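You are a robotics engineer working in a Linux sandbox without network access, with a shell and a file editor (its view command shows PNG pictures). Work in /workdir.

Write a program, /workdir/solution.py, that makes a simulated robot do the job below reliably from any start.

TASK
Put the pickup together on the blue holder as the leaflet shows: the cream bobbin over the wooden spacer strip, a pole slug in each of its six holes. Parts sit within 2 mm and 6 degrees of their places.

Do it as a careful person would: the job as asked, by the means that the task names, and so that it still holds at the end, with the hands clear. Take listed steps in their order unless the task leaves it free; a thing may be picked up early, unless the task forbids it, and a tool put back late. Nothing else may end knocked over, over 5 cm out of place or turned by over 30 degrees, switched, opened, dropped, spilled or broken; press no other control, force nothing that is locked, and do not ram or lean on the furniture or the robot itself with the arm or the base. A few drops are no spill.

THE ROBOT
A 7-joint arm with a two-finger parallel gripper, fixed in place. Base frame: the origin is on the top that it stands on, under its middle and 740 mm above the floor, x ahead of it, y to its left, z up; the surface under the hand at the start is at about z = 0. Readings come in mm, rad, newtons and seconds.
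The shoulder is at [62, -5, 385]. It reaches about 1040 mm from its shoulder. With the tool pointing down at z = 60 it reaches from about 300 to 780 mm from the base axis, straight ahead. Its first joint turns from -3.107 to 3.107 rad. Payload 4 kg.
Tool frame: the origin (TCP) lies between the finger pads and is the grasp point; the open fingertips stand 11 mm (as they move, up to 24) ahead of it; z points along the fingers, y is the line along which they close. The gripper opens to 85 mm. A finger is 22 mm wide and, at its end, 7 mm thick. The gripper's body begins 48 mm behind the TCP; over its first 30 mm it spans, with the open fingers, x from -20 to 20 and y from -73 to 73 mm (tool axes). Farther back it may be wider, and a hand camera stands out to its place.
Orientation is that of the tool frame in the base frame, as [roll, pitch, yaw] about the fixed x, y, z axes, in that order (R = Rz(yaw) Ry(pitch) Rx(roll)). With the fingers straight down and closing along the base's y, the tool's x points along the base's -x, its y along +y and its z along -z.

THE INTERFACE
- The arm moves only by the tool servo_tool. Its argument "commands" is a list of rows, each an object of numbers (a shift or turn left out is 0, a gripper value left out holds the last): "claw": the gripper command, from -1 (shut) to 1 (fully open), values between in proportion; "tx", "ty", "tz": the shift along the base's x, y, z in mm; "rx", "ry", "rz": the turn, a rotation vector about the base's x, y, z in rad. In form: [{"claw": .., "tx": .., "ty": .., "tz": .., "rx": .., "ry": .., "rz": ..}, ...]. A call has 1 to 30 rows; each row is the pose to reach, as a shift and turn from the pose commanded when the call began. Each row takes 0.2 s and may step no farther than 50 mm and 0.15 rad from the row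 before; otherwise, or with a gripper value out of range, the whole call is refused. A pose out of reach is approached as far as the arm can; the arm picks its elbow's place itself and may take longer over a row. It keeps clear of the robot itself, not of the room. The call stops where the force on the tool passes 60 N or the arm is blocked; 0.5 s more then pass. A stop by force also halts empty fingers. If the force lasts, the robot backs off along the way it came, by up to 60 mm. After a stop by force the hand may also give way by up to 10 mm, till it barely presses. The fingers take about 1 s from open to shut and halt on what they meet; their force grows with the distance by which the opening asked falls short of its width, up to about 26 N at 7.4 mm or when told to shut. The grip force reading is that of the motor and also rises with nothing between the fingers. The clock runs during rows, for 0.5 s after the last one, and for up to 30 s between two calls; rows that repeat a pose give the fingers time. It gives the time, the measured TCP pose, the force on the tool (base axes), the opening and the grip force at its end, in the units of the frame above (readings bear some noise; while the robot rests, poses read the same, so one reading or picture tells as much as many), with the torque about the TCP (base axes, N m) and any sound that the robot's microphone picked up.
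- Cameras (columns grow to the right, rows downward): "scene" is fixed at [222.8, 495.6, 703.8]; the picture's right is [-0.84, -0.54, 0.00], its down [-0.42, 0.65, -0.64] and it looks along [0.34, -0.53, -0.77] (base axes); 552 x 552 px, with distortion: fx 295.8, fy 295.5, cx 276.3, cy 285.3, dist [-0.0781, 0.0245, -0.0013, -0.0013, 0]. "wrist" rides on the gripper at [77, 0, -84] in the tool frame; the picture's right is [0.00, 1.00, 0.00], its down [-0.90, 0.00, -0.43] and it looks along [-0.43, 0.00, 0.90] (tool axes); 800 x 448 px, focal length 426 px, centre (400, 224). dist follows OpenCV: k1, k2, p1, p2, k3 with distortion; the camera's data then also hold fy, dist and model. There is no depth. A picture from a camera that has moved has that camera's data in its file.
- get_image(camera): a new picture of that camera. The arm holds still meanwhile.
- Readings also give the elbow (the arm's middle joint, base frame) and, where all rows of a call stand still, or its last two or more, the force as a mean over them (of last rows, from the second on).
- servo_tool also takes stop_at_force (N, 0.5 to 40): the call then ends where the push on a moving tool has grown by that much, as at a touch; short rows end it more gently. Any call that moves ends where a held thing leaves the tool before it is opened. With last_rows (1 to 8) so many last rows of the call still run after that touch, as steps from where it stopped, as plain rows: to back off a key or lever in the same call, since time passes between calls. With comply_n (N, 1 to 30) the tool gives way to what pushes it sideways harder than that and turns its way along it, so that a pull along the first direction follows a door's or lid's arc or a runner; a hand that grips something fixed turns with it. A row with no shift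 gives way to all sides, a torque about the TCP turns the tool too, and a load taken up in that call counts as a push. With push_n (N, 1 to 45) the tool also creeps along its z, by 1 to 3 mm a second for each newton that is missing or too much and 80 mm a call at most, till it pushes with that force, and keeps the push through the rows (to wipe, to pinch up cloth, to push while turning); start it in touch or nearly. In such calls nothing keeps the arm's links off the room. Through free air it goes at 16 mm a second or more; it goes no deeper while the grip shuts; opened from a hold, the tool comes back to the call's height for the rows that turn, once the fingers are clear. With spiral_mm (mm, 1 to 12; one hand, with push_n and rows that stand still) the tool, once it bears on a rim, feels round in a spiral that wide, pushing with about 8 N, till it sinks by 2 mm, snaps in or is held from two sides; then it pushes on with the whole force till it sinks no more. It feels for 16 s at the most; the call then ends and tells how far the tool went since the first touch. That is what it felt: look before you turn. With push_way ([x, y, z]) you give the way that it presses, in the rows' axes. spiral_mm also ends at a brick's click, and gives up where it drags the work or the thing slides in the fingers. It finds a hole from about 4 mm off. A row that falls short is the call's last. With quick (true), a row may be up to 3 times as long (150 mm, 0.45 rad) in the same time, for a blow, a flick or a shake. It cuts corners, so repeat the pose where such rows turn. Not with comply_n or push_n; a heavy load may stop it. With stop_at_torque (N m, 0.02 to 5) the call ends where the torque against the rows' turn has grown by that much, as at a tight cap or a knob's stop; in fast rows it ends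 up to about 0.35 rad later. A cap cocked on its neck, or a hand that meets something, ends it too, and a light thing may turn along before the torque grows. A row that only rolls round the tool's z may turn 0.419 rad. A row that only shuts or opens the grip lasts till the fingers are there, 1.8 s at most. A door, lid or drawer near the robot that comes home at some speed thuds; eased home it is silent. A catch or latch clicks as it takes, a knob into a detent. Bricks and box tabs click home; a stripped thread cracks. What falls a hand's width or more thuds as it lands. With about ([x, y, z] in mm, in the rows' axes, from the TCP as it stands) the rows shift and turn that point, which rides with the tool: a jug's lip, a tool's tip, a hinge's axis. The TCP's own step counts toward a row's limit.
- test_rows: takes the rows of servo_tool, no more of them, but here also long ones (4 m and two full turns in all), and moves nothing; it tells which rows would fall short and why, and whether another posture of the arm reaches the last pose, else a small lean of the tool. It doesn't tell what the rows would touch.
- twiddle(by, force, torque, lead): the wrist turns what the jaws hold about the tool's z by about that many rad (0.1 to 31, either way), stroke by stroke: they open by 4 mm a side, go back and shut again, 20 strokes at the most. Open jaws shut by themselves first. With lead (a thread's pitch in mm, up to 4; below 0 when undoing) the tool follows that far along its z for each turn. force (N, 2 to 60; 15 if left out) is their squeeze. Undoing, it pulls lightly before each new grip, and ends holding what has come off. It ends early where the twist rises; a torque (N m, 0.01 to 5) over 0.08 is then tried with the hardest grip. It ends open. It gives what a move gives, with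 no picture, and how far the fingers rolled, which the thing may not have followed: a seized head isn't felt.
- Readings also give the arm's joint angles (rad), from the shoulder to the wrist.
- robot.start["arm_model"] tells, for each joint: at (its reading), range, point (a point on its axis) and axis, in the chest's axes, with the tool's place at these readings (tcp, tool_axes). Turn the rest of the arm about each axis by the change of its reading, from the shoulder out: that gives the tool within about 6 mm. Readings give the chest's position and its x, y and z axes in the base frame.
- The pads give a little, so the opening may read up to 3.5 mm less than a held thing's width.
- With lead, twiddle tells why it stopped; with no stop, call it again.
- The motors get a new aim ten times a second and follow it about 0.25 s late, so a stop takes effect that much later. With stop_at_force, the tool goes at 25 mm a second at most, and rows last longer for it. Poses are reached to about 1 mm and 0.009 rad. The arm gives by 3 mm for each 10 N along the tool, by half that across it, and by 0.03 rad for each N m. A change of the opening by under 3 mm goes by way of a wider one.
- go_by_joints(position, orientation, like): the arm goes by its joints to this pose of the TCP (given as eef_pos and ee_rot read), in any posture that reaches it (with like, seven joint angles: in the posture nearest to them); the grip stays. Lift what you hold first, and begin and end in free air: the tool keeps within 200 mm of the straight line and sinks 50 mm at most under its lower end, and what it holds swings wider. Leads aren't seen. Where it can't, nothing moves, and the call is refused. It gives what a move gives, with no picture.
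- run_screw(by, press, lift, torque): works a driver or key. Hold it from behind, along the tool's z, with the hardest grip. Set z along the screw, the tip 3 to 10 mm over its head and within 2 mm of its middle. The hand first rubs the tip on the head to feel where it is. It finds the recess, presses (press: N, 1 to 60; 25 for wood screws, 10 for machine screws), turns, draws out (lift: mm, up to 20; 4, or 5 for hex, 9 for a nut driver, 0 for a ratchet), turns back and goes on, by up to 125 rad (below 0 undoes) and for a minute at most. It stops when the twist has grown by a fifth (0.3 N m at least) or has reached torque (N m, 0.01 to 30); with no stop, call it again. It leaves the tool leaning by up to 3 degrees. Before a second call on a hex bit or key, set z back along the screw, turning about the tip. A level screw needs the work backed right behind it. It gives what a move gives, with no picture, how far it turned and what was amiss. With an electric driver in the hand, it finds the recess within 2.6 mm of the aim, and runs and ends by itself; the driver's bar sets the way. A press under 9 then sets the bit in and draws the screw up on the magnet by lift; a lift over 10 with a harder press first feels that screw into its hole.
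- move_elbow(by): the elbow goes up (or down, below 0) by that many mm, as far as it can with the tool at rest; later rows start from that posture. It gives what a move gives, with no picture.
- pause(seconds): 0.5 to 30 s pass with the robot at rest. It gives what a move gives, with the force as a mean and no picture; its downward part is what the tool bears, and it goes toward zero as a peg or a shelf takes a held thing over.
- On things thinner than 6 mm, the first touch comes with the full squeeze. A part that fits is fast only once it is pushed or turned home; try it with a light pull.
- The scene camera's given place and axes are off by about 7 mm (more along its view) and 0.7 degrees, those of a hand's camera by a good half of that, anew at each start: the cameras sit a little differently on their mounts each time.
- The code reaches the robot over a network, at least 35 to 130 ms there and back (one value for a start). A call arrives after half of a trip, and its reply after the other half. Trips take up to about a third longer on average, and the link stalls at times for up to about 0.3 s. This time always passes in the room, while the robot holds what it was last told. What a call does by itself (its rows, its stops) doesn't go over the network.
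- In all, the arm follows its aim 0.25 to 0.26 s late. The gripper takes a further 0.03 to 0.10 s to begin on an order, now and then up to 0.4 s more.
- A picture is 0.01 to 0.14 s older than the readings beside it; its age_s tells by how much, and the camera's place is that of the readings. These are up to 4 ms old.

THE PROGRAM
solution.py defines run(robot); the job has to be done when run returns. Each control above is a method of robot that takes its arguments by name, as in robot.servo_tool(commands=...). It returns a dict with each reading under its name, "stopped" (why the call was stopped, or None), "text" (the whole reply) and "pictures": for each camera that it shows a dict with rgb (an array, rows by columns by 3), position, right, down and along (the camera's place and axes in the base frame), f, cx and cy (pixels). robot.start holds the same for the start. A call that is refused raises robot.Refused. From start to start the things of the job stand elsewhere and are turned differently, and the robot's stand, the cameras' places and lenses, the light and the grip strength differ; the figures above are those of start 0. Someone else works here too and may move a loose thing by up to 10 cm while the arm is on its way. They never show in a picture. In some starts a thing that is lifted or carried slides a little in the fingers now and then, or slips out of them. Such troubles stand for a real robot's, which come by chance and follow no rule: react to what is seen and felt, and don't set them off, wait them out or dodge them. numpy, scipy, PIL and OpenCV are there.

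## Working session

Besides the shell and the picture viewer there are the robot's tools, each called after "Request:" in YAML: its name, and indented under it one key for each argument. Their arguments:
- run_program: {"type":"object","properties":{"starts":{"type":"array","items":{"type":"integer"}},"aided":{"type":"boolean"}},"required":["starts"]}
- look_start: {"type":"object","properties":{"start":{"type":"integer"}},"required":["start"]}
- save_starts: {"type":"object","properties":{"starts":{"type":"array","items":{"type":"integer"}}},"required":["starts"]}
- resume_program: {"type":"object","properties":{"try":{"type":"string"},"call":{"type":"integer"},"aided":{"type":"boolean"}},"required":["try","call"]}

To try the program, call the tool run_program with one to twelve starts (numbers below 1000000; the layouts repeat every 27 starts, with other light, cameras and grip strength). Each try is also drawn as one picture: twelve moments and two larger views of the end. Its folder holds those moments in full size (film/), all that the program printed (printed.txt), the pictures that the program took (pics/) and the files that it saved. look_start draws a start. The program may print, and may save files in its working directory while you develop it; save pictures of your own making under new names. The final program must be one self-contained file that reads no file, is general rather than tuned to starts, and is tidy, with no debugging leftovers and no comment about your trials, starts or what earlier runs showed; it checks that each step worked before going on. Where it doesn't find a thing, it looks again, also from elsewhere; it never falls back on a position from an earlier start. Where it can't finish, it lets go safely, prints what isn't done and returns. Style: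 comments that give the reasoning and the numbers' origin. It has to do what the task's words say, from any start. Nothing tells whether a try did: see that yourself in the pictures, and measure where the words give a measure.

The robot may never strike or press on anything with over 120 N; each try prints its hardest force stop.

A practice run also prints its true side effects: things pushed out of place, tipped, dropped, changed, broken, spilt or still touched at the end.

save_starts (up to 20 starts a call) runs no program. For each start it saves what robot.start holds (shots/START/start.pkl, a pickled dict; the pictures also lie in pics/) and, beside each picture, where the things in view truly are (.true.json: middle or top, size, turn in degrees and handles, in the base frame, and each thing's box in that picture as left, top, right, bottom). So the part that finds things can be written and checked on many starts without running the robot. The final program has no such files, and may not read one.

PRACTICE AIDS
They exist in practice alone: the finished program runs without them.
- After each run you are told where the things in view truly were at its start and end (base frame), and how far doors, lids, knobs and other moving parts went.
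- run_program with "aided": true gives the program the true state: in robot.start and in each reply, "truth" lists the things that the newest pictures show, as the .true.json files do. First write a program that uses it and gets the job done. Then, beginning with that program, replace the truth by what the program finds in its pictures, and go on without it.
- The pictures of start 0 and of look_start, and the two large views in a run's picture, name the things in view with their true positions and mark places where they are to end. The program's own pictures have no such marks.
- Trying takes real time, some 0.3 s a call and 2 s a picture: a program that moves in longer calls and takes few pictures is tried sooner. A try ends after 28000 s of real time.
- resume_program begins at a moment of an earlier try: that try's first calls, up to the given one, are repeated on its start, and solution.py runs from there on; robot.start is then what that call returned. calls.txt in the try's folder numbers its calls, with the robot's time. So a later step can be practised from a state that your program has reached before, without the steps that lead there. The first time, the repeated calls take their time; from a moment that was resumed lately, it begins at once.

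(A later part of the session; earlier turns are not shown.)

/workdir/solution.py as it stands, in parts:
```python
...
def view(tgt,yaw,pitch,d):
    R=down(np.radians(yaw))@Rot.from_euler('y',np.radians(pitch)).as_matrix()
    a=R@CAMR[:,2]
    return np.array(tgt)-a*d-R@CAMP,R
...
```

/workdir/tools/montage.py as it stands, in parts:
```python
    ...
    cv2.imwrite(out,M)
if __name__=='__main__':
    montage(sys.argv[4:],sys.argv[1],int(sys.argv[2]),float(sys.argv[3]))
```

Request:
run_program:
  starts: [5]
  aided: true

```text
start 5: the program ran to its end; ended at 104 s after 105 calls; force stops 0; side effects: none; picture: runs/008_start5/film.png
truly, at the start (base frame, mm): pickup baseplate middle [503.0, 480.0, 20.0], turned 16.0 degrees; bar magnet middle [666.0, 386.0, 11.0], turned -174.0 degrees; spacer strip middle [610.0, 331.0, 19.0], turned -180.0 degrees; black bobbin middle [262.0, 308.0, 15.0], turned 5.0 degrees; cream bobbin middle [554.0, 260.0, 6.0], turned 155.0 degrees; pole slug middle [433.0, 477.0, 16.0], turned 175.0 degrees; pole slug middle [692.0, 305.0, 7.0], turned -105.0 degrees; knob box middle [405.0, 250.0, 11.0], turned 176.0 degrees; pickup holder middle [470.0, 395.0, 20.0], turned -180.0 degrees; string box middle [405.0, 172.0, 9.0], turned -177.0 degrees; pickup parts board middle [470.0, 395.0, 9.0], turned -180.0 degrees; green mailer left inner wall middle [296.0, 175.0, 2.0], turned to -0.0 degrees (shut 90.0, open 0.0); green mailer left front ear middle [217.0, 256.0, 2.0], turned to -0.0 degrees (shut 90.0, open 0.0); green mailer left wall top middle [263.0, 175.0, 2.0], turned to -0.0 degrees (shut 90.0, open 0.0); tailpiece middle [526.0, 204.0, 7.0], turned 174.0 degrees; green mailer left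 outer wall middle [229.0, 175.0, 2.0], turned to -0.0 degrees (shut 90.0, open 0.0)
truly, at the end (base frame, mm): pickup baseplate middle [503.0, 480.0, 20.0], turned 16.0 degrees; bar magnet middle [666.0, 386.0, 11.0], turned -174.0 degrees; spacer strip middle [610.0, 331.0, 19.0], turned -180.0 degrees; black bobbin middle [262.0, 308.0, 15.0], turned 5.0 degrees; cream bobbin middle [554.0, 260.0, 6.0], turned 155.0 degrees; pole slug middle [692.0, 305.0, 7.0], turned -105.0 degrees; knob box middle [405.0, 250.0, 11.0], turned 176.0 degrees; pickup holder middle [470.0, 395.0, 20.0], turned -180.0 degrees; pickup parts board middle [470.0, 395.0, 9.0], turned -180.0 degrees; tailpiece middle [526.0, 204.0, 7.0], turned 174.0 degrees; string box middle [405.0, 172.0, 9.0], turned -177.0 degrees; saddle bridge middle [583.0, 190.0, 7.0], turned -177.0 degrees; green mailer left inner wall middle [296.0, 175.0, 2.0], turned to -0.0 degrees (shut 90.0, open 0.0); pick tin middle [405.0, 96.0, 9.0], turned 178.0 degrees; green mailer left wall top middle [263.0, 175.0, 2.0], turned to -0.0 degrees (shut 90.0, open 0.0); thumbwheel middle [510.0, 60.0, 25.0], turned 180.0 degrees
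truly, parts that move: green mailer left inner wall turns from 90 (shut) to 0 (open) degrees: -0 at the start, -0 to -0 on the way, -0 at the end; green mailer left front ear turns from 90 (shut) to 0 (open) degrees: -0 at the start, -0 to -0 on the way, -0 at the end; green mailer left wall top turns from 90 (shut) to 0 (open) degrees: -0 at the start, -0 to -0 on the way, -0 at the end; green mailer left outer wall turns from 90 (shut) to 0 (open) degrees: -0 at the start, -0 to -0 on the way, -0 at the end; green mailer front wall turns from 90 (shut) to 0 (open) degrees: 0 at the start, 0 to 0 on the way, 0 at the end; green mailer left back ear turns from 90 (shut) to 0 (open) degrees: 0 at the start, 0 to 0 on the way, 0 at the end
 0.456
plate -164 0 [484.8 474.8  59.9] [485.0, 474.7, 59.2] [ 0.0014 -0.0027  0.0037] -0.248
plate -210 0 [486.6 489.5  59.9] [486.1, 489.0, 60.2] [-0.0024 -0.0009  0.0016] -1.011
plate -254 0 [497.8 498.2  59.9] [497.5, 496.9, 59.9] [-0.0014  0.0013  0.0035] -1.751
holder -254 0 [467.8 402.8  85.4] [467.9, 402.2, 85.9] [-0.0014  0.0013  0.0035] -1.499
holder -210 0 [462.9 399.1  85.4] [463.3, 399.6, 86.2] [-0.0041  0.0001  0.0006] -0.824
holder -164 0 [462.2 392.8  85.4] [462.3, 393.0, 85.9] [-0.0006 -0.0002  0.0017] -0.126
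holder -120 0 [465.9 387.9  85.4] [466.3, 387.7, 85.5] [-0.0035 -0.0021 -0.0032] 0.496
holder -74 0 [472.2 387.2  85.4] [472.8, 386.8, 85.5] [-0.0024  0.001  -0.0011] 1.14
holder -20 0 [477.7 392.2  85.4] [477.7, 391.6, 84.5] [ 0.0015 -0.0005 -0.0015] 1.869
plate 16 -25 [485.6 475.   80.2] [485.3, 473.7, 80.9] [-0.0009  0.0053 -0.0014] 1.868
plate -20 -30 [481.2 487.9  78.4] [481.6, 487.4, 78.8] [-0.0001  0.0007 -0.0007] 1.389
plate -74 -20 [499.4 492.5  81.6] [500.2, 491.7, 81.7] [-0.0032  0.0006 -0.0006] 0.908
plate -74 22 [511.7 449.8  55. ] [511.7, 449.5, 55.1] [-0.0015 -0.002   0.0054] 1.494
spacer -20 -15 [604.9 329.2  65.3] [605.5, 329.3, 66.2] [ 0.0027  0.003  -0.0011] 1.934
spacer -60 0 [608.4 316.5  62.4] [608.5, 316.9, 62.9] [-0.0018 -0.0029  0.0056] 1.585
spacer -110 0 [594.3 315.3  62.4] [594.0, 314.9, 61.3] [-0.0002 -0.0006  0.0003] 0.848
cream -20 -15 [558.9 258.2  57.3] [559.2, 257.8, 58.1] [ 0.0067  0.0027 -0.0001] 1.864
cream -60 0 [562.4 245.5  54.4] [562.4, 245.6, 54.0] [-0.0008  0.0014  0.0016] 1.632
cream -110 0 [548.3 244.3  54.4] [549.4, 243.6, 54.2] [-0.0005 -0.0015  0.0003] 0.951
black -20 -15 [270.  305.1  61.5] [271.6, 302.3, 62.0] [-0.0015  0.0003  0.0031] 1.269
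black -60 0 [271.5 291.6  57.9] [272.1, 292.8, 58.5] [-0.0035 -0.0039  0.0036] 1.164
black -110 0 [255.5 290.2  57.9] [255.8, 290.8, 57.8] [-0.0024 -0.0008 -0.0017] 0.653
slug -20 -15 [441.  474.1  57.5] [442.4, 473.3, 58.6] [ 0.0022 -0.0042 -0.0006] 1.567
slug -60 0 [442.5 460.6  53.9] [441.7, 460.4, 53.6] [ 0.0025 -0.0004  0.0036] 1.248
slug -110 0 [426.5 459.2  53.9] [426.6, 458.9, 53.9] [ 0.0012 -0.0053 -0.0007] 0.538
magnet -10.0 -10 [633.3 385.4  64.8] [635.2, 383.0, 65.8] [ 0.0009 -0.0037 -0.0018] 2.171
magnet -30.0 -10 [632.9 384.3  64.8] [633.5, 383.7, 65.7] [-0.0012 -0.0033  0.0041] 1.855
magnet -55.0 -10 [631.9 383.3  64.8] [633.6, 382.9, 65.7] [ 0.0025 -0.0026 -0.001 ] 1.48
0.5 64.4 0.1
0 42.6 0.0
-0.5 21.2 0.0
-0.8 8.5 0.1
-1 0.0 17.9
```

```bash
cd /workdir; ls runs/*start5; head -20 runs/008*/calls.txt | cut -c1-200
```

```text
runs/007_start5:
calls.txt
film
film.png
pics
printed.txt
solution.py

runs/008_start5:
calls.txt
film
film.png
log.pkl
pics
printed.txt
solution.py
1 1.6 s servo_tool
2 3.3 s servo_tool
3 4.1 s servo_tool
4 4.2 s get_image
5 6.2 s servo_tool
6 7.1 s servo_tool
7 7.2 s get_image
8 9.1 s servo_tool
9 9.9 s servo_tool
10 10.1 s get_image
11 11.9 s servo_tool
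12 12.7 s servo_tool
13 12.8 s get_image
14 14.8 s servo_tool
15 15.6 s servo_tool
16 15.7 s get_image
17 17.6 s servo_tool
18 18.4 s servo_tool
19 18.5 s get_image
20 19.9 s servo_tool
```

```bash
cd /workdir; head -c 900 runs/008_start5/printed.txt; python3 - <<'E'
import pickle,cv2,numpy as np
L=pickle.load(open('runs/008_start5/log.pkl','rb'))
print([ (i,l['tag']) for i,l in enumerate(L)])
def crop(i): 
    a=L[i]['pictures']['wrist']['rgb'][...,::-1]
    return cv2.resize(a[50:380,220:580],None,fx=1.75,fy=1.75,interpolation=cv2.INTER_CUBIC)
cv2.imwrite('/tmp/m1.png',np.vstack([np.hstack([crop(i) for i in r]) for r in ((1,3,4),(12,14,15))]))
E
```

```text
taken dict_keys(['stopped', 'text', 'taken', 'truth', 'pictures']) {'position': array([448.1, 501.4, 146.4]), 'right': array([0.3409, 0.9401, 0.0011]), 'down': array([ 0.8495, -0.3086,  0.4282]), 'along': array([ 0.4028, -0.1451, -0.9038]), 'f': 426.4, 'cx': 400.0, 'cy': 224.0, 'age_s': 0.041}
plate -20 0 [520.8 473.5  59.9] [520.1, 475.2, 61.1] [0.0012 0.0017 0.0015] 1.972
plate -74 0 [508.2 461.8  59.9] [508.4, 461.2, 61.0] [-0.0002  0.0006 -0.    ] 1.154
plate -120 0 [493.5 463.6  59.9] [494.1, 463.9, 60.0] [ 0.0018  0.0031 -0.0002] 0.456
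plate -164 0 [484.8 474.8  59.9] [485.0, 474.7, 59.2] [ 0.0014 -0.0027  0.0037] -0.248
plate -210 0 [486.6 489.5  59.9] [486.1, 489.0, 60.2] [-0.0024 -0.0009  0.0016] -1.011
plate -254 0 [497.8 498.2  59.9] [497.5, 496.9, 59.9] [-0.0014  0.0013  0.0035] -1.751
holder -254 0 [467.8 402.8  85.4] [467.9, 402.2, 85.9] [-0.0014  0.0013  0.0035] -1.499
hol[(0, 'plate'), (1, 'plate'), (2, 'plate'), (3, 'plate'), (4, 'plate'), (5, 'plate'), (6, 'holder'), (7, 'holder'), (8, 'holder'), (9, 'holder'), (10, 'holder'), (11, 'holder'), (12, 'plate'), (13, 'plate'), (14, 'plate'), (15, 'plate'), (16, 'spacer'), (17, 'spacer'), (18, 'spacer'), (19, 'cream'), (20, 'cream'), (21, 'cream'), (22, 'black'), (23, 'black'), (24, 'black'), (25, 'slug'), (26, 'slug'), (27, 'slug'), (28, 'magnet'), (29, 'magnet'), (30, 'magnet'), (31, 'finger'), (32, 'finger'), (33, 'finger'), (34, 'finger'), (35, 'finger')]
```

View /tmp/m1.png

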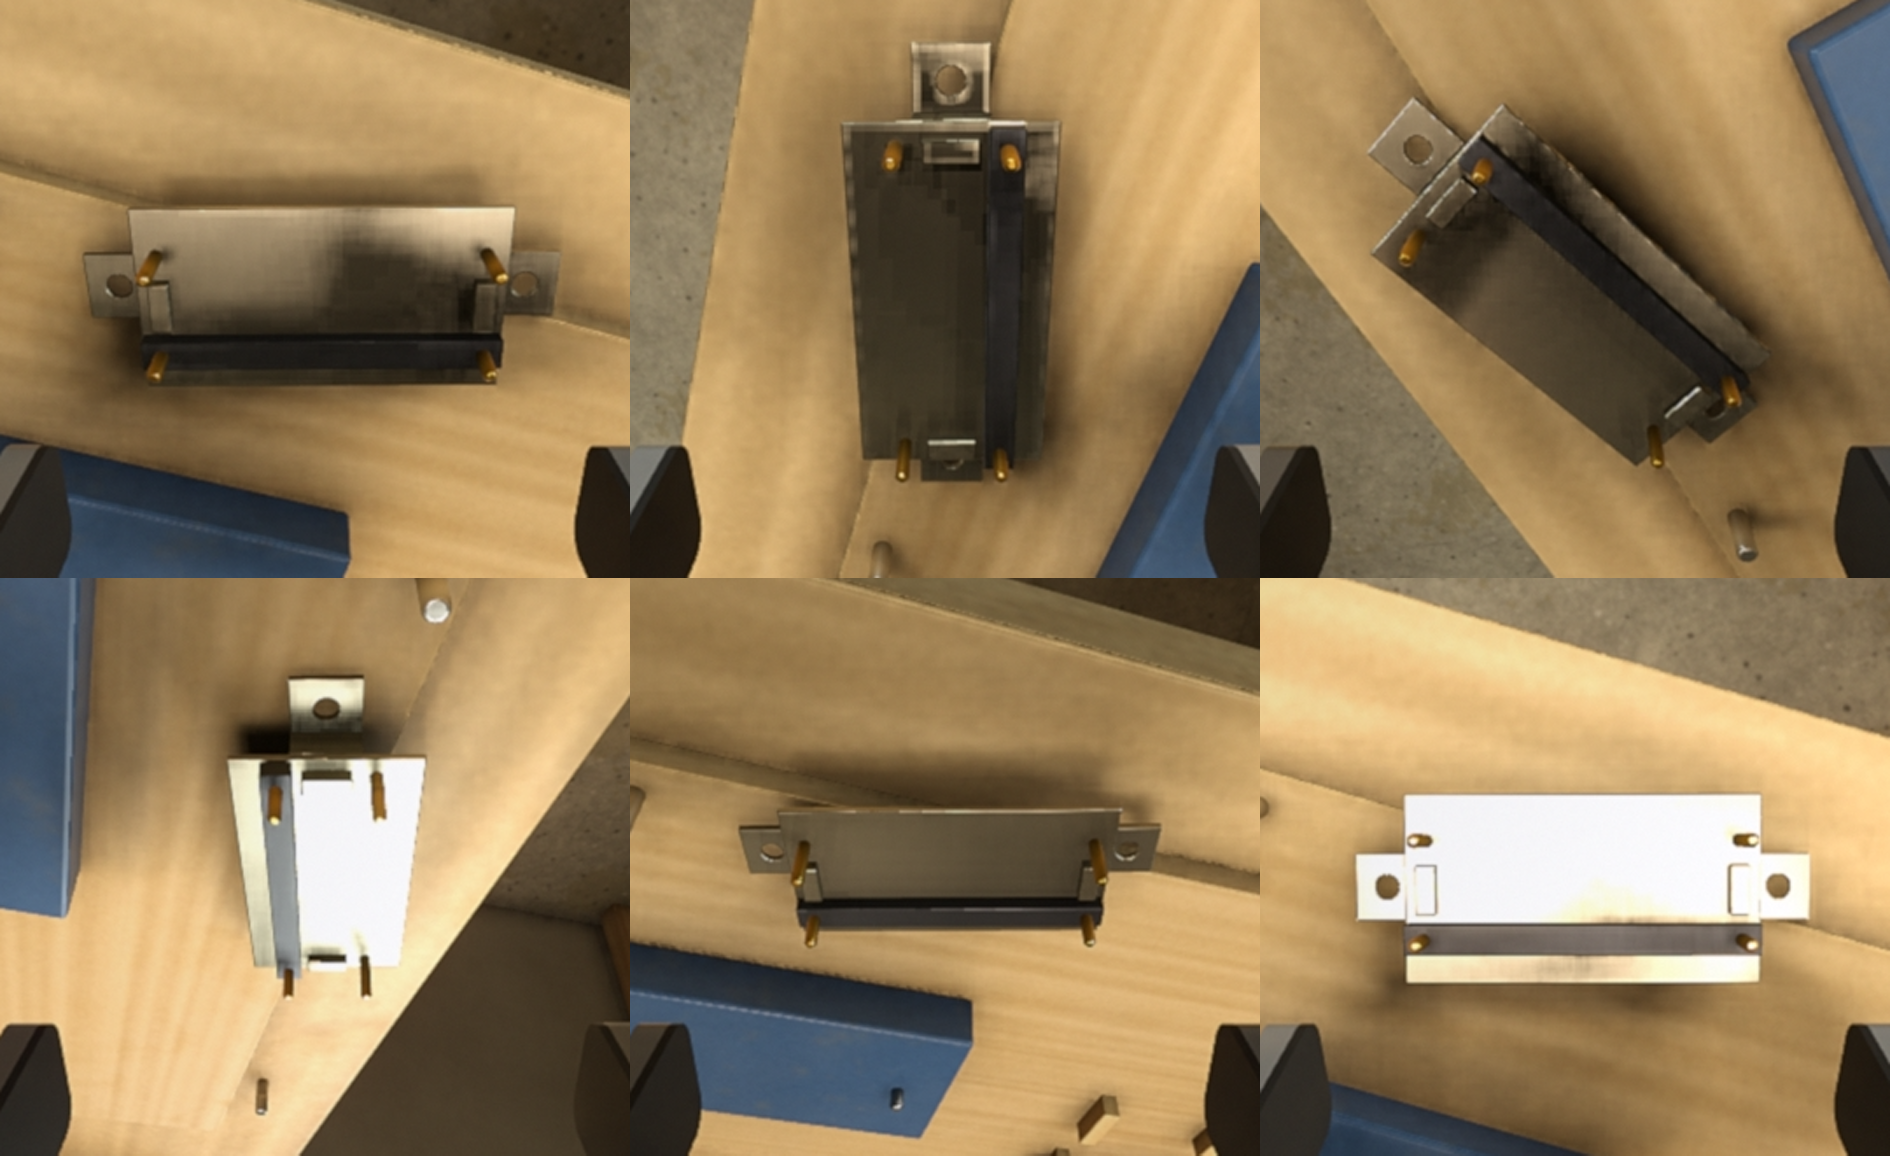

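```bash
cd /workdir; python3 - <<'E'
import pickle,cv2,numpy as np
L=pickle.load(open('runs/008_start5/log.pkl','rb'))
def crop(i,s=1.6,h=140,w=150): 
    a=L[i]['pictures']['wrist']['rgb'][...,::-1]
    return cv2.resize(a[214-h:214+h,400-w:400+w],(480,448),interpolation=cv2.INTER_CUBIC)
A=np.vstack([np.hstack([crop(i) for i in (16,18,19,21)]),np.hstack([crop(22),crop(24),crop(25,h=47,w=50),crop(27,h=47,w=50)])])
B=np.hstack([cv2.resize(L[i]['pictures']['wrist']['rgb'][200:,200:600,::-1],(640,397)) for i in (32,33,34)])
cv2.imwrite('/tmp/m1.png',np.vstack([A,B]))
E
```

```text
(no output)
```

View /tmp/m1.png

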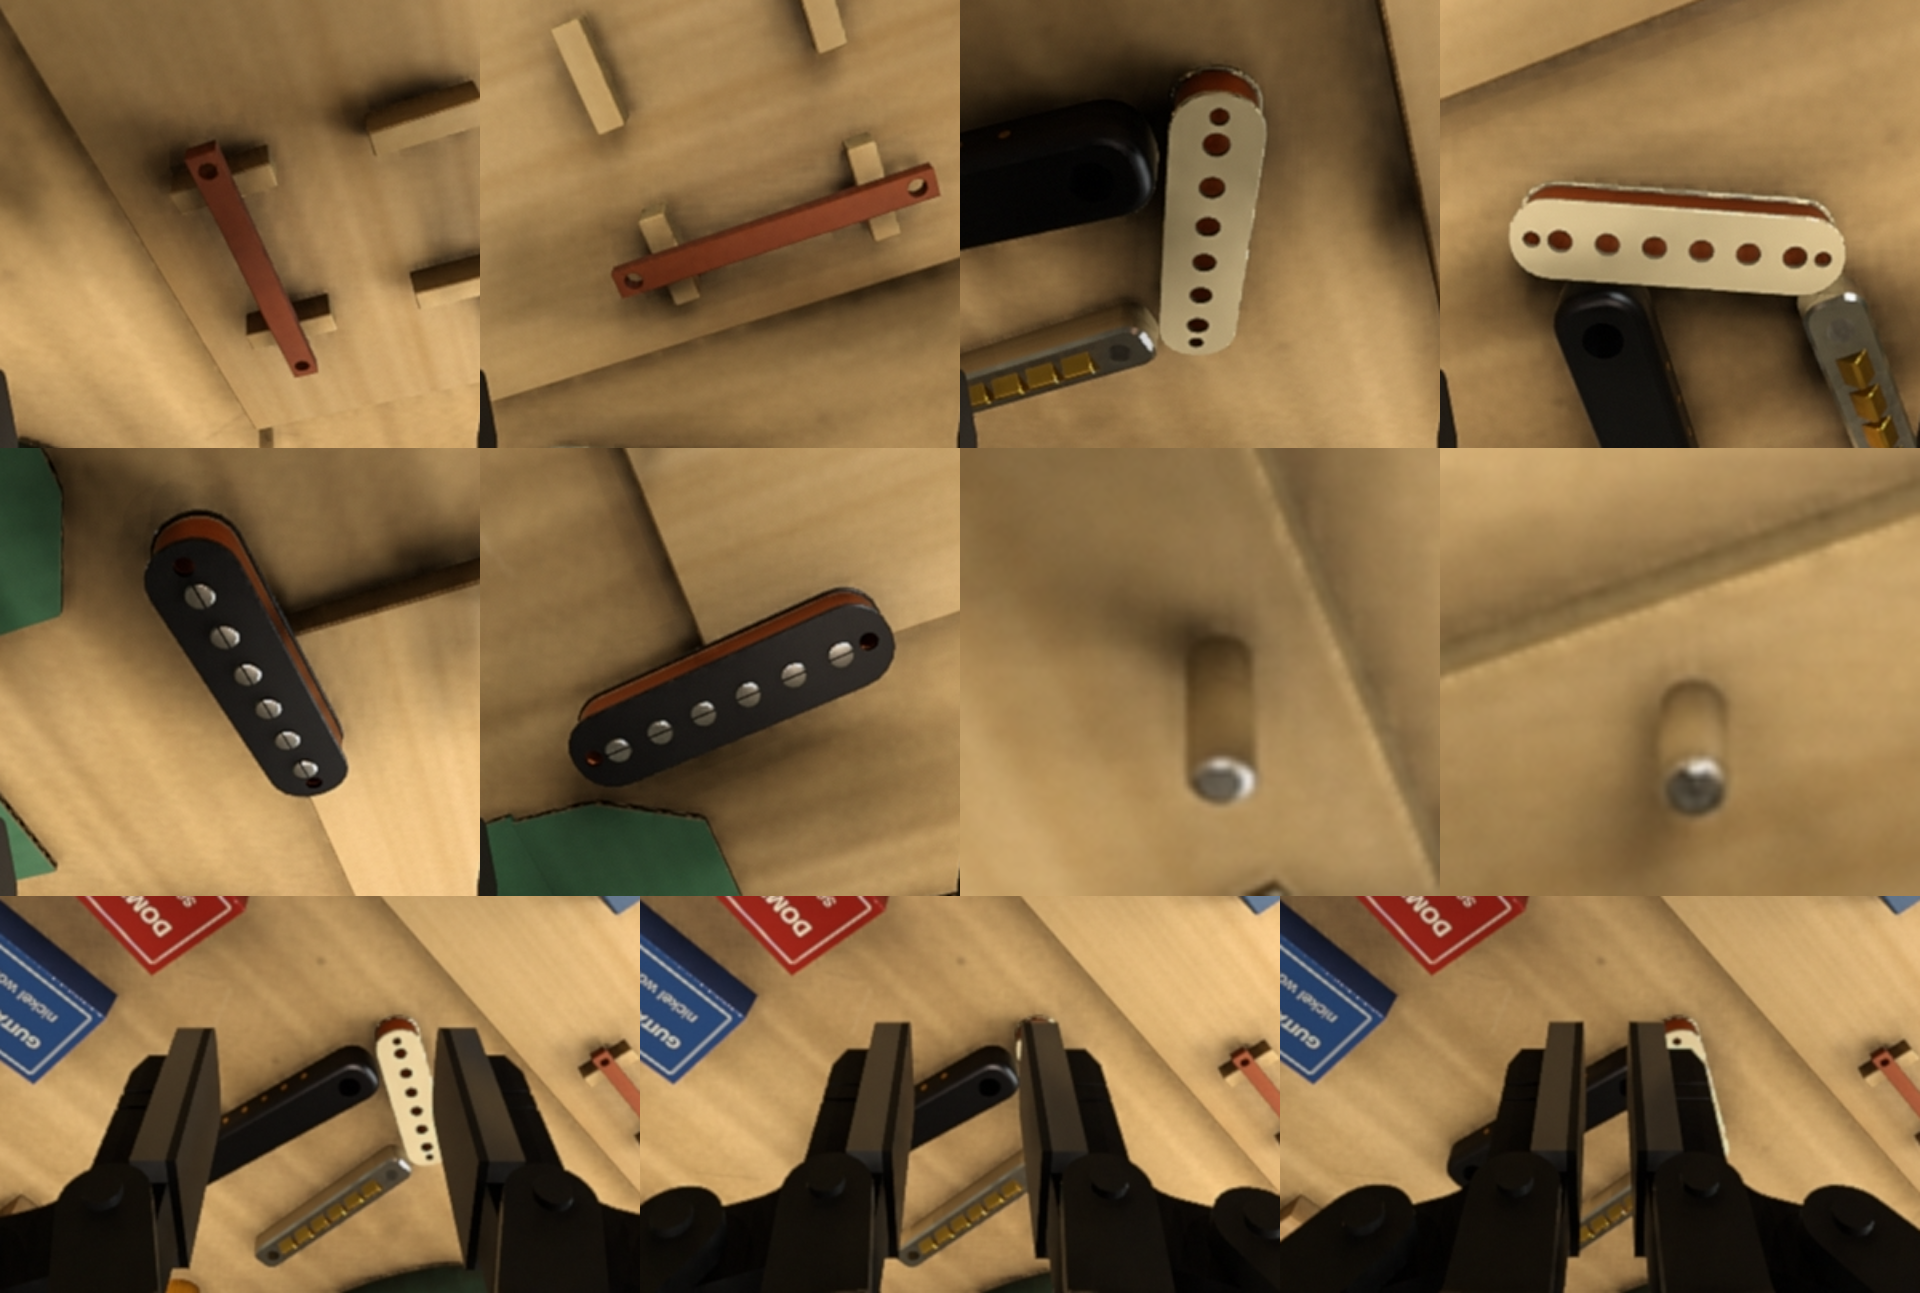

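```bash
cd /workdir; mkdir -p src; cat > src/a_geom.py <<'E'
import numpy as np
import cv2
from scipy import ndimage
from scipy.spatial.transform import Rotation

UP = np.array([0.0, 0.0, 1.0])


# ---------------------------------------------------------------------------------------------
# Poses are 4 x 4 matrices in mm.
# ---------------------------------------------------------------------------------------------

def pose(place=(0, 0, 0), turn=None):
    T = np.eye(4)
    T[:3, 3] = place
    if turn is not None:
        T[:3, :3] = turn
    return T


def rot(vector):
    return Rotation.from_rotvec(np.asarray(vector, float)).as_matrix()


def rotvec(R):
    return Rotation.from_matrix(R[:3, :3]).as_rotvec()


def rot_x(angle):
    return rot([angle, 0, 0])


def rot_y(angle):
    return rot([0, angle, 0])


def rot_z(angle):
    return rot([0, 0, angle])


def inv(T):
    return pose(-T[:3, :3].T @ T[:3, 3], T[:3, :3].T)


def apply(T, points):
    return np.asarray(points, float) @ T[:3, :3].T + T[:3, 3]


def nudge(T, step):
    """T shifted by step[:3] and turned by step[3:], both in its own axes."""
    return T @ pose(step[:3], rot(step[3:]))


def offset(A, B):
    """The step for which nudge(A, step) is B."""
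    D = inv(A) @ B
    return np.r_[D[:3, 3], rotvec(D)]


def unit(v):
    v = np.asarray(v, float)
    return v / (np.linalg.norm(v, axis=-1, keepdims=True) + 1e-12)


def wrap(angle):
    return (angle + np.pi) % (2 * np.pi) - np.pi


def swing(a, b):
    """The least turn that takes the direction a to the direction b."""
    axis = np.cross(a, b)
    return rot(unit(axis) * np.arctan2(np.linalg.norm(axis), np.dot(a, b)))


def heading(T):
    return np.arctan2(T[1, 0], T[0, 0])


def lean(T):
    """Angle between a thing's own z and the vertical."""
    return np.arccos(np.clip(T[2, 2], -1, 1))
E
cat > tools/geo0.py <<'E'
# triangulation helper for first measurements
import sys; sys.path.insert(0,'/workdir/src')
from a_geom import *
import pickle
M=[]
for s in range(27):
    d=pickle.load(open(f'/workdir/shots/{s}/start.pkl','rb'))
    w=d['pictures']['wrist']
    C=pose(w['position'],np.array([w['right'],w['down'],w['along']]).T)
    T=pose(d['eef_pos'],Rotation.from_euler('xyz',d['ee_rot']).as_matrix())
    m=inv(T)@C; M.append(np.r_[m[:3,3],m[:3,2]])
print(np.mean(M,0),np.std(M,0))
L=pickle.load(open('/workdir/runs/008_start5/log.pkl','rb'));M=[]
for d in L:
    w=d['pictures']['wrist']
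    C=pose(w['position'],np.array([w['right'],w['down'],w['along']]).T)
    T=pose(d['eef_pos'],Rotation.from_euler('xyz',d['ee_rot']).as_matrix())
    m=inv(T)@C; M.append(np.r_[m[:3,3],m[:3,2]])
print(np.mean(M,0),np.std(M,0))
print([t for t in L[0]['truth']][:2])
E
python3 tools/geo0.py
```

```text
[ 7.69090341e+01 -4.30512837e-02 -8.53270620e+01 -4.30625710e-01
  8.21716272e-05  9.02536790e-01] [0.21195139 0.16193102 0.19713272 0.00067774 0.00110903 0.000327  ]
[ 7.68163936e+01 -2.69702375e-03 -8.53038258e+01 -4.30060133e-01
 -3.84701948e-04  9.02798626e-01] [0.18791341 0.15299059 0.15975243 0.00064009 0.00079517 0.00030834]
[{'name': 'pickup baseplate', 'centre': [503.0, 480.0, 20.0], 'size': [95.0, 38.0, 22.0], 'yaw': 16.0, 'tilt': 0, 'foot_top_z': [9.0, 31.0]}, {'name': 'bar magnet', 'centre': [666.0, 386.0, 11.0], 'size': [56.0, 12.0, 4.0], 'yaw': -174.0, 'tilt': 0, 'foot_top_z': [9.0, 13.0]}]
```

```bash
cd /workdir; cat > src/b_shape.py <<'E'


# ---------------------------------------------------------------------------------------------
# Shapes: wire models whose edges are matched with the edges in the pictures.
# ---------------------------------------------------------------------------------------------

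class Shape:
    """A thing made of upright prisms. It knows its edges and what its solids hide."""

    PLANES = 14  # every solid is kept as this many half spaces, so that all are tested at once

    def __init__(self, spacing=2.0):
        self.spacing = spacing
        self.edges = np.zeros((0, 13))  # point, tangent, the normals of both faces, weight
        self.rounds = []                # upright round walls, whose outline depends on the view
        self.solids = np.zeros((0, self.PLANES, 4))
        self.corners = np.zeros((0, 3))

    def _edge(self, points, tangents, normal_a, normal_b, weight):
        columns = np.broadcast_arrays(points, tangents, normal_a, normal_b)
        rows = np.c_[np.hstack(columns), np.full(len(points), weight)]
        self.edges = np.vstack([self.edges, rows])

    def _line(self, a, b, normal_a, normal_b, weight):
        a, b = np.asarray(a, float), np.asarray(b, float)
        count = int(np.linalg.norm(b - a) / self.spacing + 0.73)
        if count and weight:
            share = (np.arange(count)[:, None] + 0.5) / count
            self._edge(a + share * (b - a), unit(b - a), np.asarray(normal_a, float),
                       np.asarray(normal_b, float), weight)

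    def _arc(self, x, y, z, radius, start, span, face, weight):
        count = max(10, int(radius * span / self.spacing + 0.73))
        angle = start + span * (np.arange(count) + 0.5) / count
        out = np.c_[np.cos(angle), np.sin(angle), 0 * angle]
        if weight:
            self._edge([x, y, z] + radius * out, np.cross(UP, out), face * UP,
                       out if span < 6 else face * UP, weight)

    def _solid(self, outline, z0, z1):
        """outline: the corners of a convex polygon, anticlockwise."""
        outline = np.asarray(outline, float)
        normals = unit((np.roll(outline, -1, 0) - outline) @ [[0, -1], [1, 0]])
        planes = np.c_[normals, np.zeros(len(normals)), (normals * outline).sum(1)]
        planes = np.vstack([planes, [0, 0, -1, -z0]] + [[0, 0, 1, z1]] * self.PLANES)
        self.solids = np.concatenate([self.solids, planes[None, :self.PLANES]])
        for z in (z0, z1):
            self.corners = np.vstack([self.corners, np.c_[outline, np.full(len(outline), z)]])

    def box(self, xs, ys, zs, top=1.0, foot=0.5):
        (x0, x1), (y0, y1), (z0, z1) = sorted(xs), sorted(ys), zs
        outline = [(x0, y0), (x1, y0), (x1, y1), (x0, y1)]
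        walls = [(0, -1, 0), (1, 0, 0), (0, 1, 0), (-1, 0, 0)]
        for k in range(4):
            a, b = outline[k], outline[(k + 1) % 4]
            self._line((*a, z1), (*b, z1), UP, walls[k], top)
            self._line((*a, z0), (*b, z0), -UP, walls[k], foot)
            self._line((*a, z0), (*a, z1), walls[k - 1], walls[k], foot)
        self._solid(outline, z0, z1)
        return self

    def stadium(self, half, radius, zs, top=1.0, foot=0.5, wall=0.0):
        """A bar with half round ends, whose middles lie at x = +-half."""
        for z, face, weight in ((zs[1], 1, top), (zs[0], -1, foot)):
            for s in (1, -1):
                self._line((-half, s * radius, z), (half, s * radius, z), face * UP, (0, s, 0),
                           weight)
                self._arc(s * half, 0, z, radius, -s * np.pi / 2, np.pi, face, weight)
        if wall:
            self.rounds += [(s * half, 0, radius, *zs, s, wall) for s in (1, -1)]
        angle = np.linspace(-np.pi / 2, np.pi / 2, 6)
        end = np.c_[half + radius * np.cos(angle), radius * np.sin(angle)]
        self._solid(np.vstack([end, -end]), *zs)
        return self

    def peg(self, x, y, radius, zs, wall=1.0):
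        self.rounds.append((x, y, radius, *zs, 0, wall))
        angle = np.arange(8) * np.pi / 4
        self._solid(np.c_[x + radius * np.cos(angle), y + radius * np.sin(angle)], *zs)
        return self

    def ring(self, x, y, z, radius, face=1, weight=1.0):
        """A circle on a face that looks up (1) or down (-1): the rim of a hole or of a head."""
        self._arc(x, y, z, radius, 0, 2 * np.pi, face, weight)
        return self

    def outline(self, eye):
        """Points, tangents and weights of the edges that face an eye (given in own axes)."""
        to_eye = eye - self.edges[:, :3]
        facing = np.maximum((self.edges[:, 6:9] * to_eye).sum(1),
                            (self.edges[:, 9:12] * to_eye).sum(1)) > 0
        rows = [self.edges[facing][:, [0, 1, 2, 3, 4, 5, 12]]]
        for x, y, radius, z0, z1, end, weight in self.rounds:
            far = np.hypot(eye[0] - x, eye[1] - y)
            if far < 1.5 * radius:
                continue
            count = max(2, int((z1 - z0) / min(self.spacing, 1.5) + 0.73))
            z = z0 + (z1 - z0) * (np.arange(count) + 0.5) / count
            for s in (1, -1):
                angle = np.arctan2(eye[1] - y, eye[0] - x) + s * np.arccos(radius / far)
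                if end * np.cos(angle) >= 0:
                    row = np.tile([x + radius * np.cos(angle), y + radius * np.sin(angle), 0,
                                   0, 0, 1, weight], (count, 1))
                    row[:, 2] = z
                    rows.append(row)
        rows = np.vstack(rows)
        rows = rows[~self.hides(rows[:, :3], eye)]
        return rows[:, :3], rows[:, 3:6], rows[:, 6]

    def hides(self, points, eye, grow=-0.1):
        """Whether a solid, grown by so much, lies between each point and the eye (own axes)."""
        normals, limits = self.solids[..., :3], self.solids[..., 3] + grow
        room = limits - np.tensordot(points, normals, (1, 2))
        rate = room - (limits - normals @ eye)
        with np.errstate(divide="ignore", invalid="ignore"):
            at = room / rate
        enters = np.where(rate < 0, at, 0).max(2).clip(0)
        leaves = np.where(rate > 0, at, np.where((rate == 0) & (room < 0), -1, 1)).min(2)
        return (enters < leaves.clip(None, 1)).any(1)

    def distance(self, points):
        """About how far the points (own axes) lie outside the solids; below 0 inside."""
        beyond = np.tensordot(points, self.solids[..., :3], (1, 2)) - self.solids[..., 3]
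        return beyond.max(2).min(1)
E
cat > src/c_view.py <<'E'


# ---------------------------------------------------------------------------------------------
# Pictures of the hand camera, and the fit of a shape's pose to their edges.
# ---------------------------------------------------------------------------------------------

class View:
    """A picture of the hand camera. Its place is the given one times the mount's error."""

    def __init__(self, picture, hand):
        self.rgb = np.ascontiguousarray(picture["rgb"], np.uint8)
        axes = np.array([picture["right"], picture["down"], picture["along"]], float).T
        self.given = pose(picture["position"], Rotation.from_matrix(axes).as_matrix())
        self.f = picture["f"]
        self.centre = np.array([picture["cx"], picture["cy"]], float) - 0.5
        self.size = np.array(self.rgb.shape[1::-1])
        self.hand = hand
        self.image = cv2.GaussianBlur(self.rgb.astype(np.float32) / 255, (0, 0), 0.6)

    @property
    def camera(self):
        return self.given @ self.hand.mount_error

    def project(self, points):
        """Pixels and depths of points of the base frame."""
        local = apply(inv(self.camera), points)
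        depth = np.maximum(local[..., 2], 1e-3)
        return self.centre + self.f * local[..., :2] / depth[..., None], depth

    def inside(self, pixels, margin=2):
        return ((pixels > margin) & (pixels < self.size - 1 - margin)).all(-1)

    def rays(self, pixels):
        local = np.c_[(np.atleast_2d(pixels) - self.centre) / self.f,
                      np.ones(len(np.atleast_2d(pixels)))]
        return unit(local @ self.camera[:3, :3].T)


def sample(image, pixels):
    """Bilinear values of an image at pixels of any array shape."""
    flat = pixels.reshape(-1, 2).astype(np.float32)
    count = len(flat)
    flat = np.vstack([flat, np.zeros((-count % 1024, 2), np.float32)]).reshape(-1, 1024, 2)
    if not count:
        return np.zeros(pixels.shape[:-1] + image.shape[2:], image.dtype)
    values = cv2.remap(image, flat, None, cv2.INTER_LINEAR, borderMode=cv2.BORDER_REPLICATE)
    return values.reshape(-1, *image.shape[2:])[:count].reshape(pixels.shape[:-1] + image.shape[2:])


def edges_in_view(view, shape, T, others=()):
    """The shape's visible edge points: own and camera coordinates, pixels, normals, weights."""
    camera = view.camera
    to_camera = inv(camera) @ T
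    points, tangents, weights = shape.outline(inv(to_camera)[:3, 3])
    local = apply(to_camera, points)
    depth = np.maximum(local[:, 2:], 1.0)
    pixels = view.centre + view.f * local[:, :2] / depth
    along = tangents @ to_camera[:3, :3].T
    along = along[:, :2] - local[:, :2] / depth * along[:, 2:]
    # An edge that points at the camera is only a dot.
    keep = view.inside(pixels, 3) & (local[:, 2] > 30) & (np.linalg.norm(along, axis=1) > 0.2)
    for other, place in others:
        keep[keep] = ~other.hides(apply(inv(place) @ T, points[keep]),
                                  apply(inv(place), camera[:3, 3]))
    normals = unit(along) @ [[0, 1], [-1, 0]]
    return points[keep], local[keep], pixels[keep], normals[keep], weights[keep]


def find_edges(view, pixels, normals, reach):
    """Looks along each normal for the colour step that is strong and near.

    Gives its distance in pixels and a weight from 0 (none) to 1 (a clear step).
    """
    steps = np.arange(-np.ceil(reach) - 1.5, np.ceil(reach) + 1.51, 0.5)
    line = pixels[:, None] + steps[:, None] * normals[:, None]
    aside = 0.8 * (normals @ [[0, 1], [-1, 0]])[:, None]
    colours = sum(sample(view.image, line + k * aside) for k in (-1, 0, 1)) / 3
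    slope = np.linalg.norm(colours[:, 2:] - colours[:, :-2], axis=2)
    left, middle, right = slope[:, :-2], slope[:, 1:-1], slope[:, 2:]
    # Steps count in proportion to the light there; wood grain stays under about 0.04 a pixel.
    contrast = middle / (colours[:, 2:-2].mean(2) + 0.2)
    clear = contrast ** 2 / (contrast ** 2 + 0.1 ** 2)
    merit = np.sqrt(clear * np.minimum(contrast, 0.5)) * np.exp(-(steps[2:-2] / reach) ** 2)
    merit[(middle < left) | (middle <= right)] = 0
    row, best = np.arange(len(pixels)), merit.argmax(1)
    left, middle, right = left[row, best], middle[row, best], right[row, best]
    fine = 0.25 * (right - left) / np.maximum(2 * middle - left - right, 1e-6)
    found = merit[row, best] > 0
    return np.where(found, steps[2:-2][best] + fine, 0), clear[row, best] * found


def edge_terms(view, shape, T, reach, others=()):
    """Misses (pixels), weights and their derivatives by a nudge of the thing and of the mount."""
    points, local, pixels, normals, weights = edges_in_view(view, shape, T, others)
    miss, clear = find_edges(view, pixels, normals, reach)
    by_local = np.c_[normals, -(normals * local[:, :2]).sum(1) / local[:, 2]]
    by_local *= view.f / local[:, 2:]
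    by_own = by_local @ (inv(view.camera) @ T)[:3, :3]
    return (miss, weights, clear, np.c_[by_own, np.cross(points, by_own)],
            -np.c_[by_local, np.cross(local, by_local)])
E
cat > tools/geo1.py <<'E'
import sys,pickle
for f in ('a_geom','b_shape','c_view'): exec(open(f'/workdir/src/{f}.py').read())
class H: mount_error=np.eye(4)
L=pickle.load(open('/workdir/runs/008_start5/log.pkl','rb'))
V=[View(l['pictures']['wrist'],H) for l in L[:31]]
D=dict(hx=56,hy=30,hz=16,hpx=41.5,hpr=1.7,hpz=22,
 px=35,py=19,pz=10,fx=47.5,fy=7,fz=1,fhx=41.5,fhr=2.7,kx=35,k0=6.5,k1=12.5,kz=14,bx=31.5,by=9.5,br=1.2,bz=21,s0=29,s1=33,sy=5,sz=13,
 spx=35,spy=3,spz=4,sphx=31.5,sphr=2,
 cx=27,cr=9,cz=12,cp=10.4,chr=2.7,cex=31.5,cer=1.8,ccr=8,cf=1,
 bbx=27,bbr=9,bbz=12,bp=10.4,bsr=2.6,bsz=12.5,bex=31.5,ber=1.8,
 mx=28,my=6,mz=4,slr=2.5,slz=13.5,
 rx0=60,rx1=150,ry=35,rz=5, r1x=-115,r2x=-165,r1y=64,r3x=-122,r4x=-158,r3y=10,rw=2.5,rl=12,rh=8)
def build(D):
    d=type('o',(),D); S={}
    s=Shape().box((-d.hx,d.hx),(-d.hy,d.hy),(0,d.hz))
    for k in(1,-1): s.peg(k*d.hpx,0,d.hpr,(d.hz,d.hz+4.5))
    S['holder']=s
    s=Shape().box((-d.px,d.px),(-d.py,d.py),(d.pz-1,d.pz),foot=0).box((-d.kx,d.kx),(-d.k1,-d.k0),(d.pz,d.kz))
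    for k in(1,-1):
        s.box((k*35,k*d.fx),(-d.fy,d.fy),(0,d.fz),foot=0).ring(k*d.fhx,0,d.fz,d.fhr).box((k*d.s0,k*d.s1),(-d.sy,d.sy),(d.pz,d.sz),foot=0.3)
        for j in (1,-1): s.peg(k*d.bx,j*d.by,d.br,(d.pz,20.5))
    S['plate']=s
    s=Shape().box((-d.spx,d.spx),(-d.spy,d.spy),(0,d.spz))
    for k in(1,-1): s.ring(k*d.sphx,0,d.spz,d.sphr)
    S['spacer']=s
    s=Shape().stadium(d.cx,d.cr,(d.cz-d.cf,d.cz),foot=0.).stadium(d.cx,d.ccr,(1,d.cz-d.cf),0,0,1).stadium(d.cx,d.cr,(0,1),0.3,0.3)
    for k in(1,-1): s.ring(k*d.cex,0,d.cz,d.cer)
    for k in range(6): s.ring((k-2.5)*d.cp,0,d.cz,d.chr)
    S['cream']=s
    s=Shape().stadium(d.bbx,d.bbr,(d.bbz-d.cf,d.bbz),foot=0.).stadium(d.bbx,d.ccr,(1,d.bbz-d.cf),0,0,1).stadium(d.bbx,d.bbr,(0,1),0.3,0.3)
    for k in(1,-1): s.ring(k*d.bex,0,d.bbz,d.ber)
    for k in range(6): s.ring((k-2.5)*d.bp,0,d.bsz,d.bsr)
    S['black']=s
    S['magnet']=Shape().box((-d.mx,d.mx),(-d.my,d.my),(0,d.mz))
    S['slug']=Shape().peg(0,0,d.slr,(0,13.5)).ring(0,0,d.slz,d.slr)
    return S
def P(x,y,z,yaw): return pose((x,y,z),rot_z(np.radians(yaw)))
T=dict(holder=P(470,395,9,180),plate=P(503,480,9,16),spacer=P(610,331,17,180),cream=P(554,260,0,155),black=P(262,308,9,5),magnet=P(666,386,9,-174),slug=P(433,477,9,0))
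def draw(i,S,T,sc=3):
    v=V[i]; im=cv2.resize(v.rgb[...,::-1],None,fx=sc,fy=sc,interpolation=cv2.INTER_CUBIC)
    for n in T:
        for p in edges_in_view(v,S[n],T[n])[2]:
            cv2.circle(im,tuple(np.round((p+.5)*sc-.5).astype(int)),1,(0,255,0),-1)
    return im
names=list(T); keys=list(D)
def step(reach,dims,use=names):
    S=build(D); n=6*len(names)+6+len(keys); A=np.zeros((n,n)); b=np.zeros(n); rep=[]
    Sd={}
    if dims:
        for k in keys:
            E=dict(D);E[k]+=1e-3; Sd[k]=build(E)
    for vi,v in enumerate(V):
        for j,nm in enumerate(names):
            if nm not in use: continue
            px,dep=v.project(T[nm][:3,3])
            if not v.inside(px,20) or px[1]>340: continue
            pts,loc,pix,nor,w=edges_in_view(v,S[nm],T[nm])
            if len(pts)<10: continue
            miss,w,clear,Jo,Jm=edge_terms(v,S[nm],T[nm],reach)
            J=np.zeros((len(miss),n)); J[:,6*j:6*j+6]=Jo; J[:,6*len(names):6*len(names)+6]=Jm
            for q,k in enumerate(Sd):
                if np.array_equal(Sd[k][nm].solids,S[nm].solids) and np.array_equal(Sd[k][nm].edges,S[nm].edges): continue
                p2=edges_in_view(v,Sd[k][nm],T[nm])[2]
                if p2.shape==pix.shape and np.abs(p2-pix).max()<0.1: J[:,6*len(names)+6+q]=((p2-pix)*nor).sum(1)/1e-3
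            ww=w*clear/(1+(miss/(0.35*reach))**2)*(pix[:,1]<300+np.maximum(0,150-abs(pix[:,0]-400))*2)
            A+=J.T@(J*ww[:,None]); b+=J.T@(ww*miss)
            s=np.linalg.lstsq(nor*np.sqrt(ww)[:,None],miss*np.sqrt(ww),rcond=None)[0]
            rep.append((vi,nm,s,np.sqrt((ww*miss**2).sum()/ww.sum())))
    reg=np.r_[np.tile([1,1,1e5,1e9,1e9,1e3],len(names)),[.1,.1,.1,1e3,1e3,1e3],np.full(len(keys),20.)]
    x=np.linalg.solve(A+np.diag(reg),b)
    for j,nm in enumerate(names): T[nm]=nudge(T[nm],x[6*j:6*j+6]*[1,1,0,0,0,1])
    H.mount_error=nudge(H.mount_error,x[6*len(names):6*len(names)+6])
    for q,k in enumerate(keys): D[k]+=x[6*len(names)+6+q]
    return rep
if __name__=='__main__':
    for r in (25,20,15,10,8,6): step(r,False,['holder'])
    print(offset(np.eye(4),H.mount_error))
    for r in (6,5,4): step(r,False)
    for r in (4,4,3,3,3,2,2,2,1.5,1.5,1.5): rep=step(r,True)
    print(offset(np.eye(4),H.mount_error).round(4))
    print({k:round(float(v),2) for k,v in D.items()})
    for n in T: print(n,T[n][:3,3].round(2),np.degrees(heading(T[n])).round(2))
    for vi,nm,s,r in rep:
        if nm==L[vi]['tag']: print(vi,nm,s.round(2),r.round(2),end=' | ')
    S=build(D)
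    c=lambda i: draw(i,S,T,2)[120:700,480:1120]
    cv2.imwrite('/tmp/m1.png',np.vstack([np.hstack([c(i) for i in r]) for r in ((4,14,9),(19,24,18))]))
    pickle.dump((D,T,H.mount_error),open('/tmp/geo.pkl','wb'))
E
time python3 tools/geo1.py
```

```text
[ 5.97868692e-01 -9.21533487e-01 -4.96216867e+00  7.82918525e-03
 -1.08266490e-02  4.65109543e-03]
[-2.5800e-01 -2.1698e+00 -3.8665e+00  3.3000e-03 -6.3000e-03  1.0000e-03]
{'hx': 55.6, 'hy': 29.64, 'hz': 15.53, 'hpx': 40.93, 'hpr': 1.93, 'hpz': 22.0, 'px': 35.27, 'py': 18.88, 'pz': 9.53, 'fx': 47.37, 'fy': 6.93, 'fz': 1.55, 'fhx': 40.86, 'fhr': 2.56, 'kx': 34.84, 'k0': 6.66, 'k1': 12.72, 'kz': 13.36, 'bx': 31.02, 'by': 9.7, 'br': 1.31, 'bz': 21.0, 's0': 28.94, 's1': 32.55, 'sy': 4.86, 'sz': 12.46, 'spx': 34.97, 'spy': 3.13, 'spz': 3.86, 'sphx': 31.02, 'sphr': 1.87, 'cx': 26.56, 'cr': 9.34, 'cz': 11.8, 'cp': 10.01, 'chr': 2.58, 'cex': 31.04, 'cer': 1.75, 'ccr': 8.83, 'cf': 1.0, 'bbx': 26.78, 'bbr': 9.18, 'bbz': 11.63, 'bp': 10.0, 'bsr': 2.59, 'bsz': 13.15, 'bex': 31.07, 'ber': 1.71, 'mx': 27.91, 'my': 5.99, 'mz': 3.38, 'slr': 2.32, 'slz': 13.3, 'rx0': 60.0, 'rx1': 150.0, 'ry': 35.0, 'rz': 5.0, 'r1x': -115.0, 'r2x': -165.0, 'r1y': 64.0, 'r3x': -122.0, 'r4x': -158.0, 'r3y': 10.0, 'rw': 2.5, 'rl': 12.0, 'rh': 8.0}
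holder [469.99 395.21   9.  ] -179.99
plate [503.01 480.19   9.  ] 16.31
spacer [610.09 331.14  17.  ] 179.98
cream [553.7  260.08   0.  ] 155.45
black [262.05 308.27   9.  ] 5.35
magnet [666.36 386.12   9.  ] -174.0
slug [433.03 477.19   9.  ] -0.0
0 plate [ 0.09 -0.04] 0.36 | 1 plate [-0.01  0.07] 0.38 | 2 plate [0.07 0.04] 0.36 | 3 plate [-0.07  0.12] 0.42 | 4 plate [ 0.05 -0.13] 0.39 | 5 plate [0.08 0.11] 0.42 | 6 holder [-0.12  0.12] 0.43 | 7 holder [ 0.25 -0.07] 0.38 | 8 holder [-0.15 -0.08] 0.42 | 9 holder [0.02 0.02] 0.31 | 10 holder [0.12 0.15] 0.27 | 11 holder [-0.12 -0.38] 0.43 | 12 plate [-0.06  0.29] 0.4 | 13 plate [-0.18  0.07] 0.41 | 14 plate [-0.3  -0.08] 0.46 | 15 plate [ 0.45 -0.15] 0.49 | 16 spacer [-0.38 -0.22] 0.44 | 17 spacer [0.24 0.19] 0.31 | 18 spacer [-0.26  0.15] 0.29 | 19 cream [-0.02  0.32] 0.42 | 20 cream [ 0.03 -0.21] 0.31 | 21 cream [0.05 0.12] 0.34 | 22 black [0.02 0.17] 0.35 | 23 black [-0.33 -0.07] 0.36 | 24 black [ 0.04 -0.17] 0.37 | 25 slug [0.02 0.1 ] 0.31 | 26 slug [-0.05 -0.19] 0.54 | 27 slug [ 0.09 -0.05] 0.54 | 28 magnet [0.15 0.09] 0.36 | 29 magnet [ 0.21 -0.08] 0.32 | 30 magnet [-0.46  0.16] 0.42 | /workdir/tools/geo1.py:68: RuntimeWarning: invalid value encountered in scalar divide
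  rep.append((vi,nm,s,np.sqrt((ww*miss**2).sum()/ww.sum())))

real	0m12.258s
user	0m19.241s
sys	0m0.258s
```

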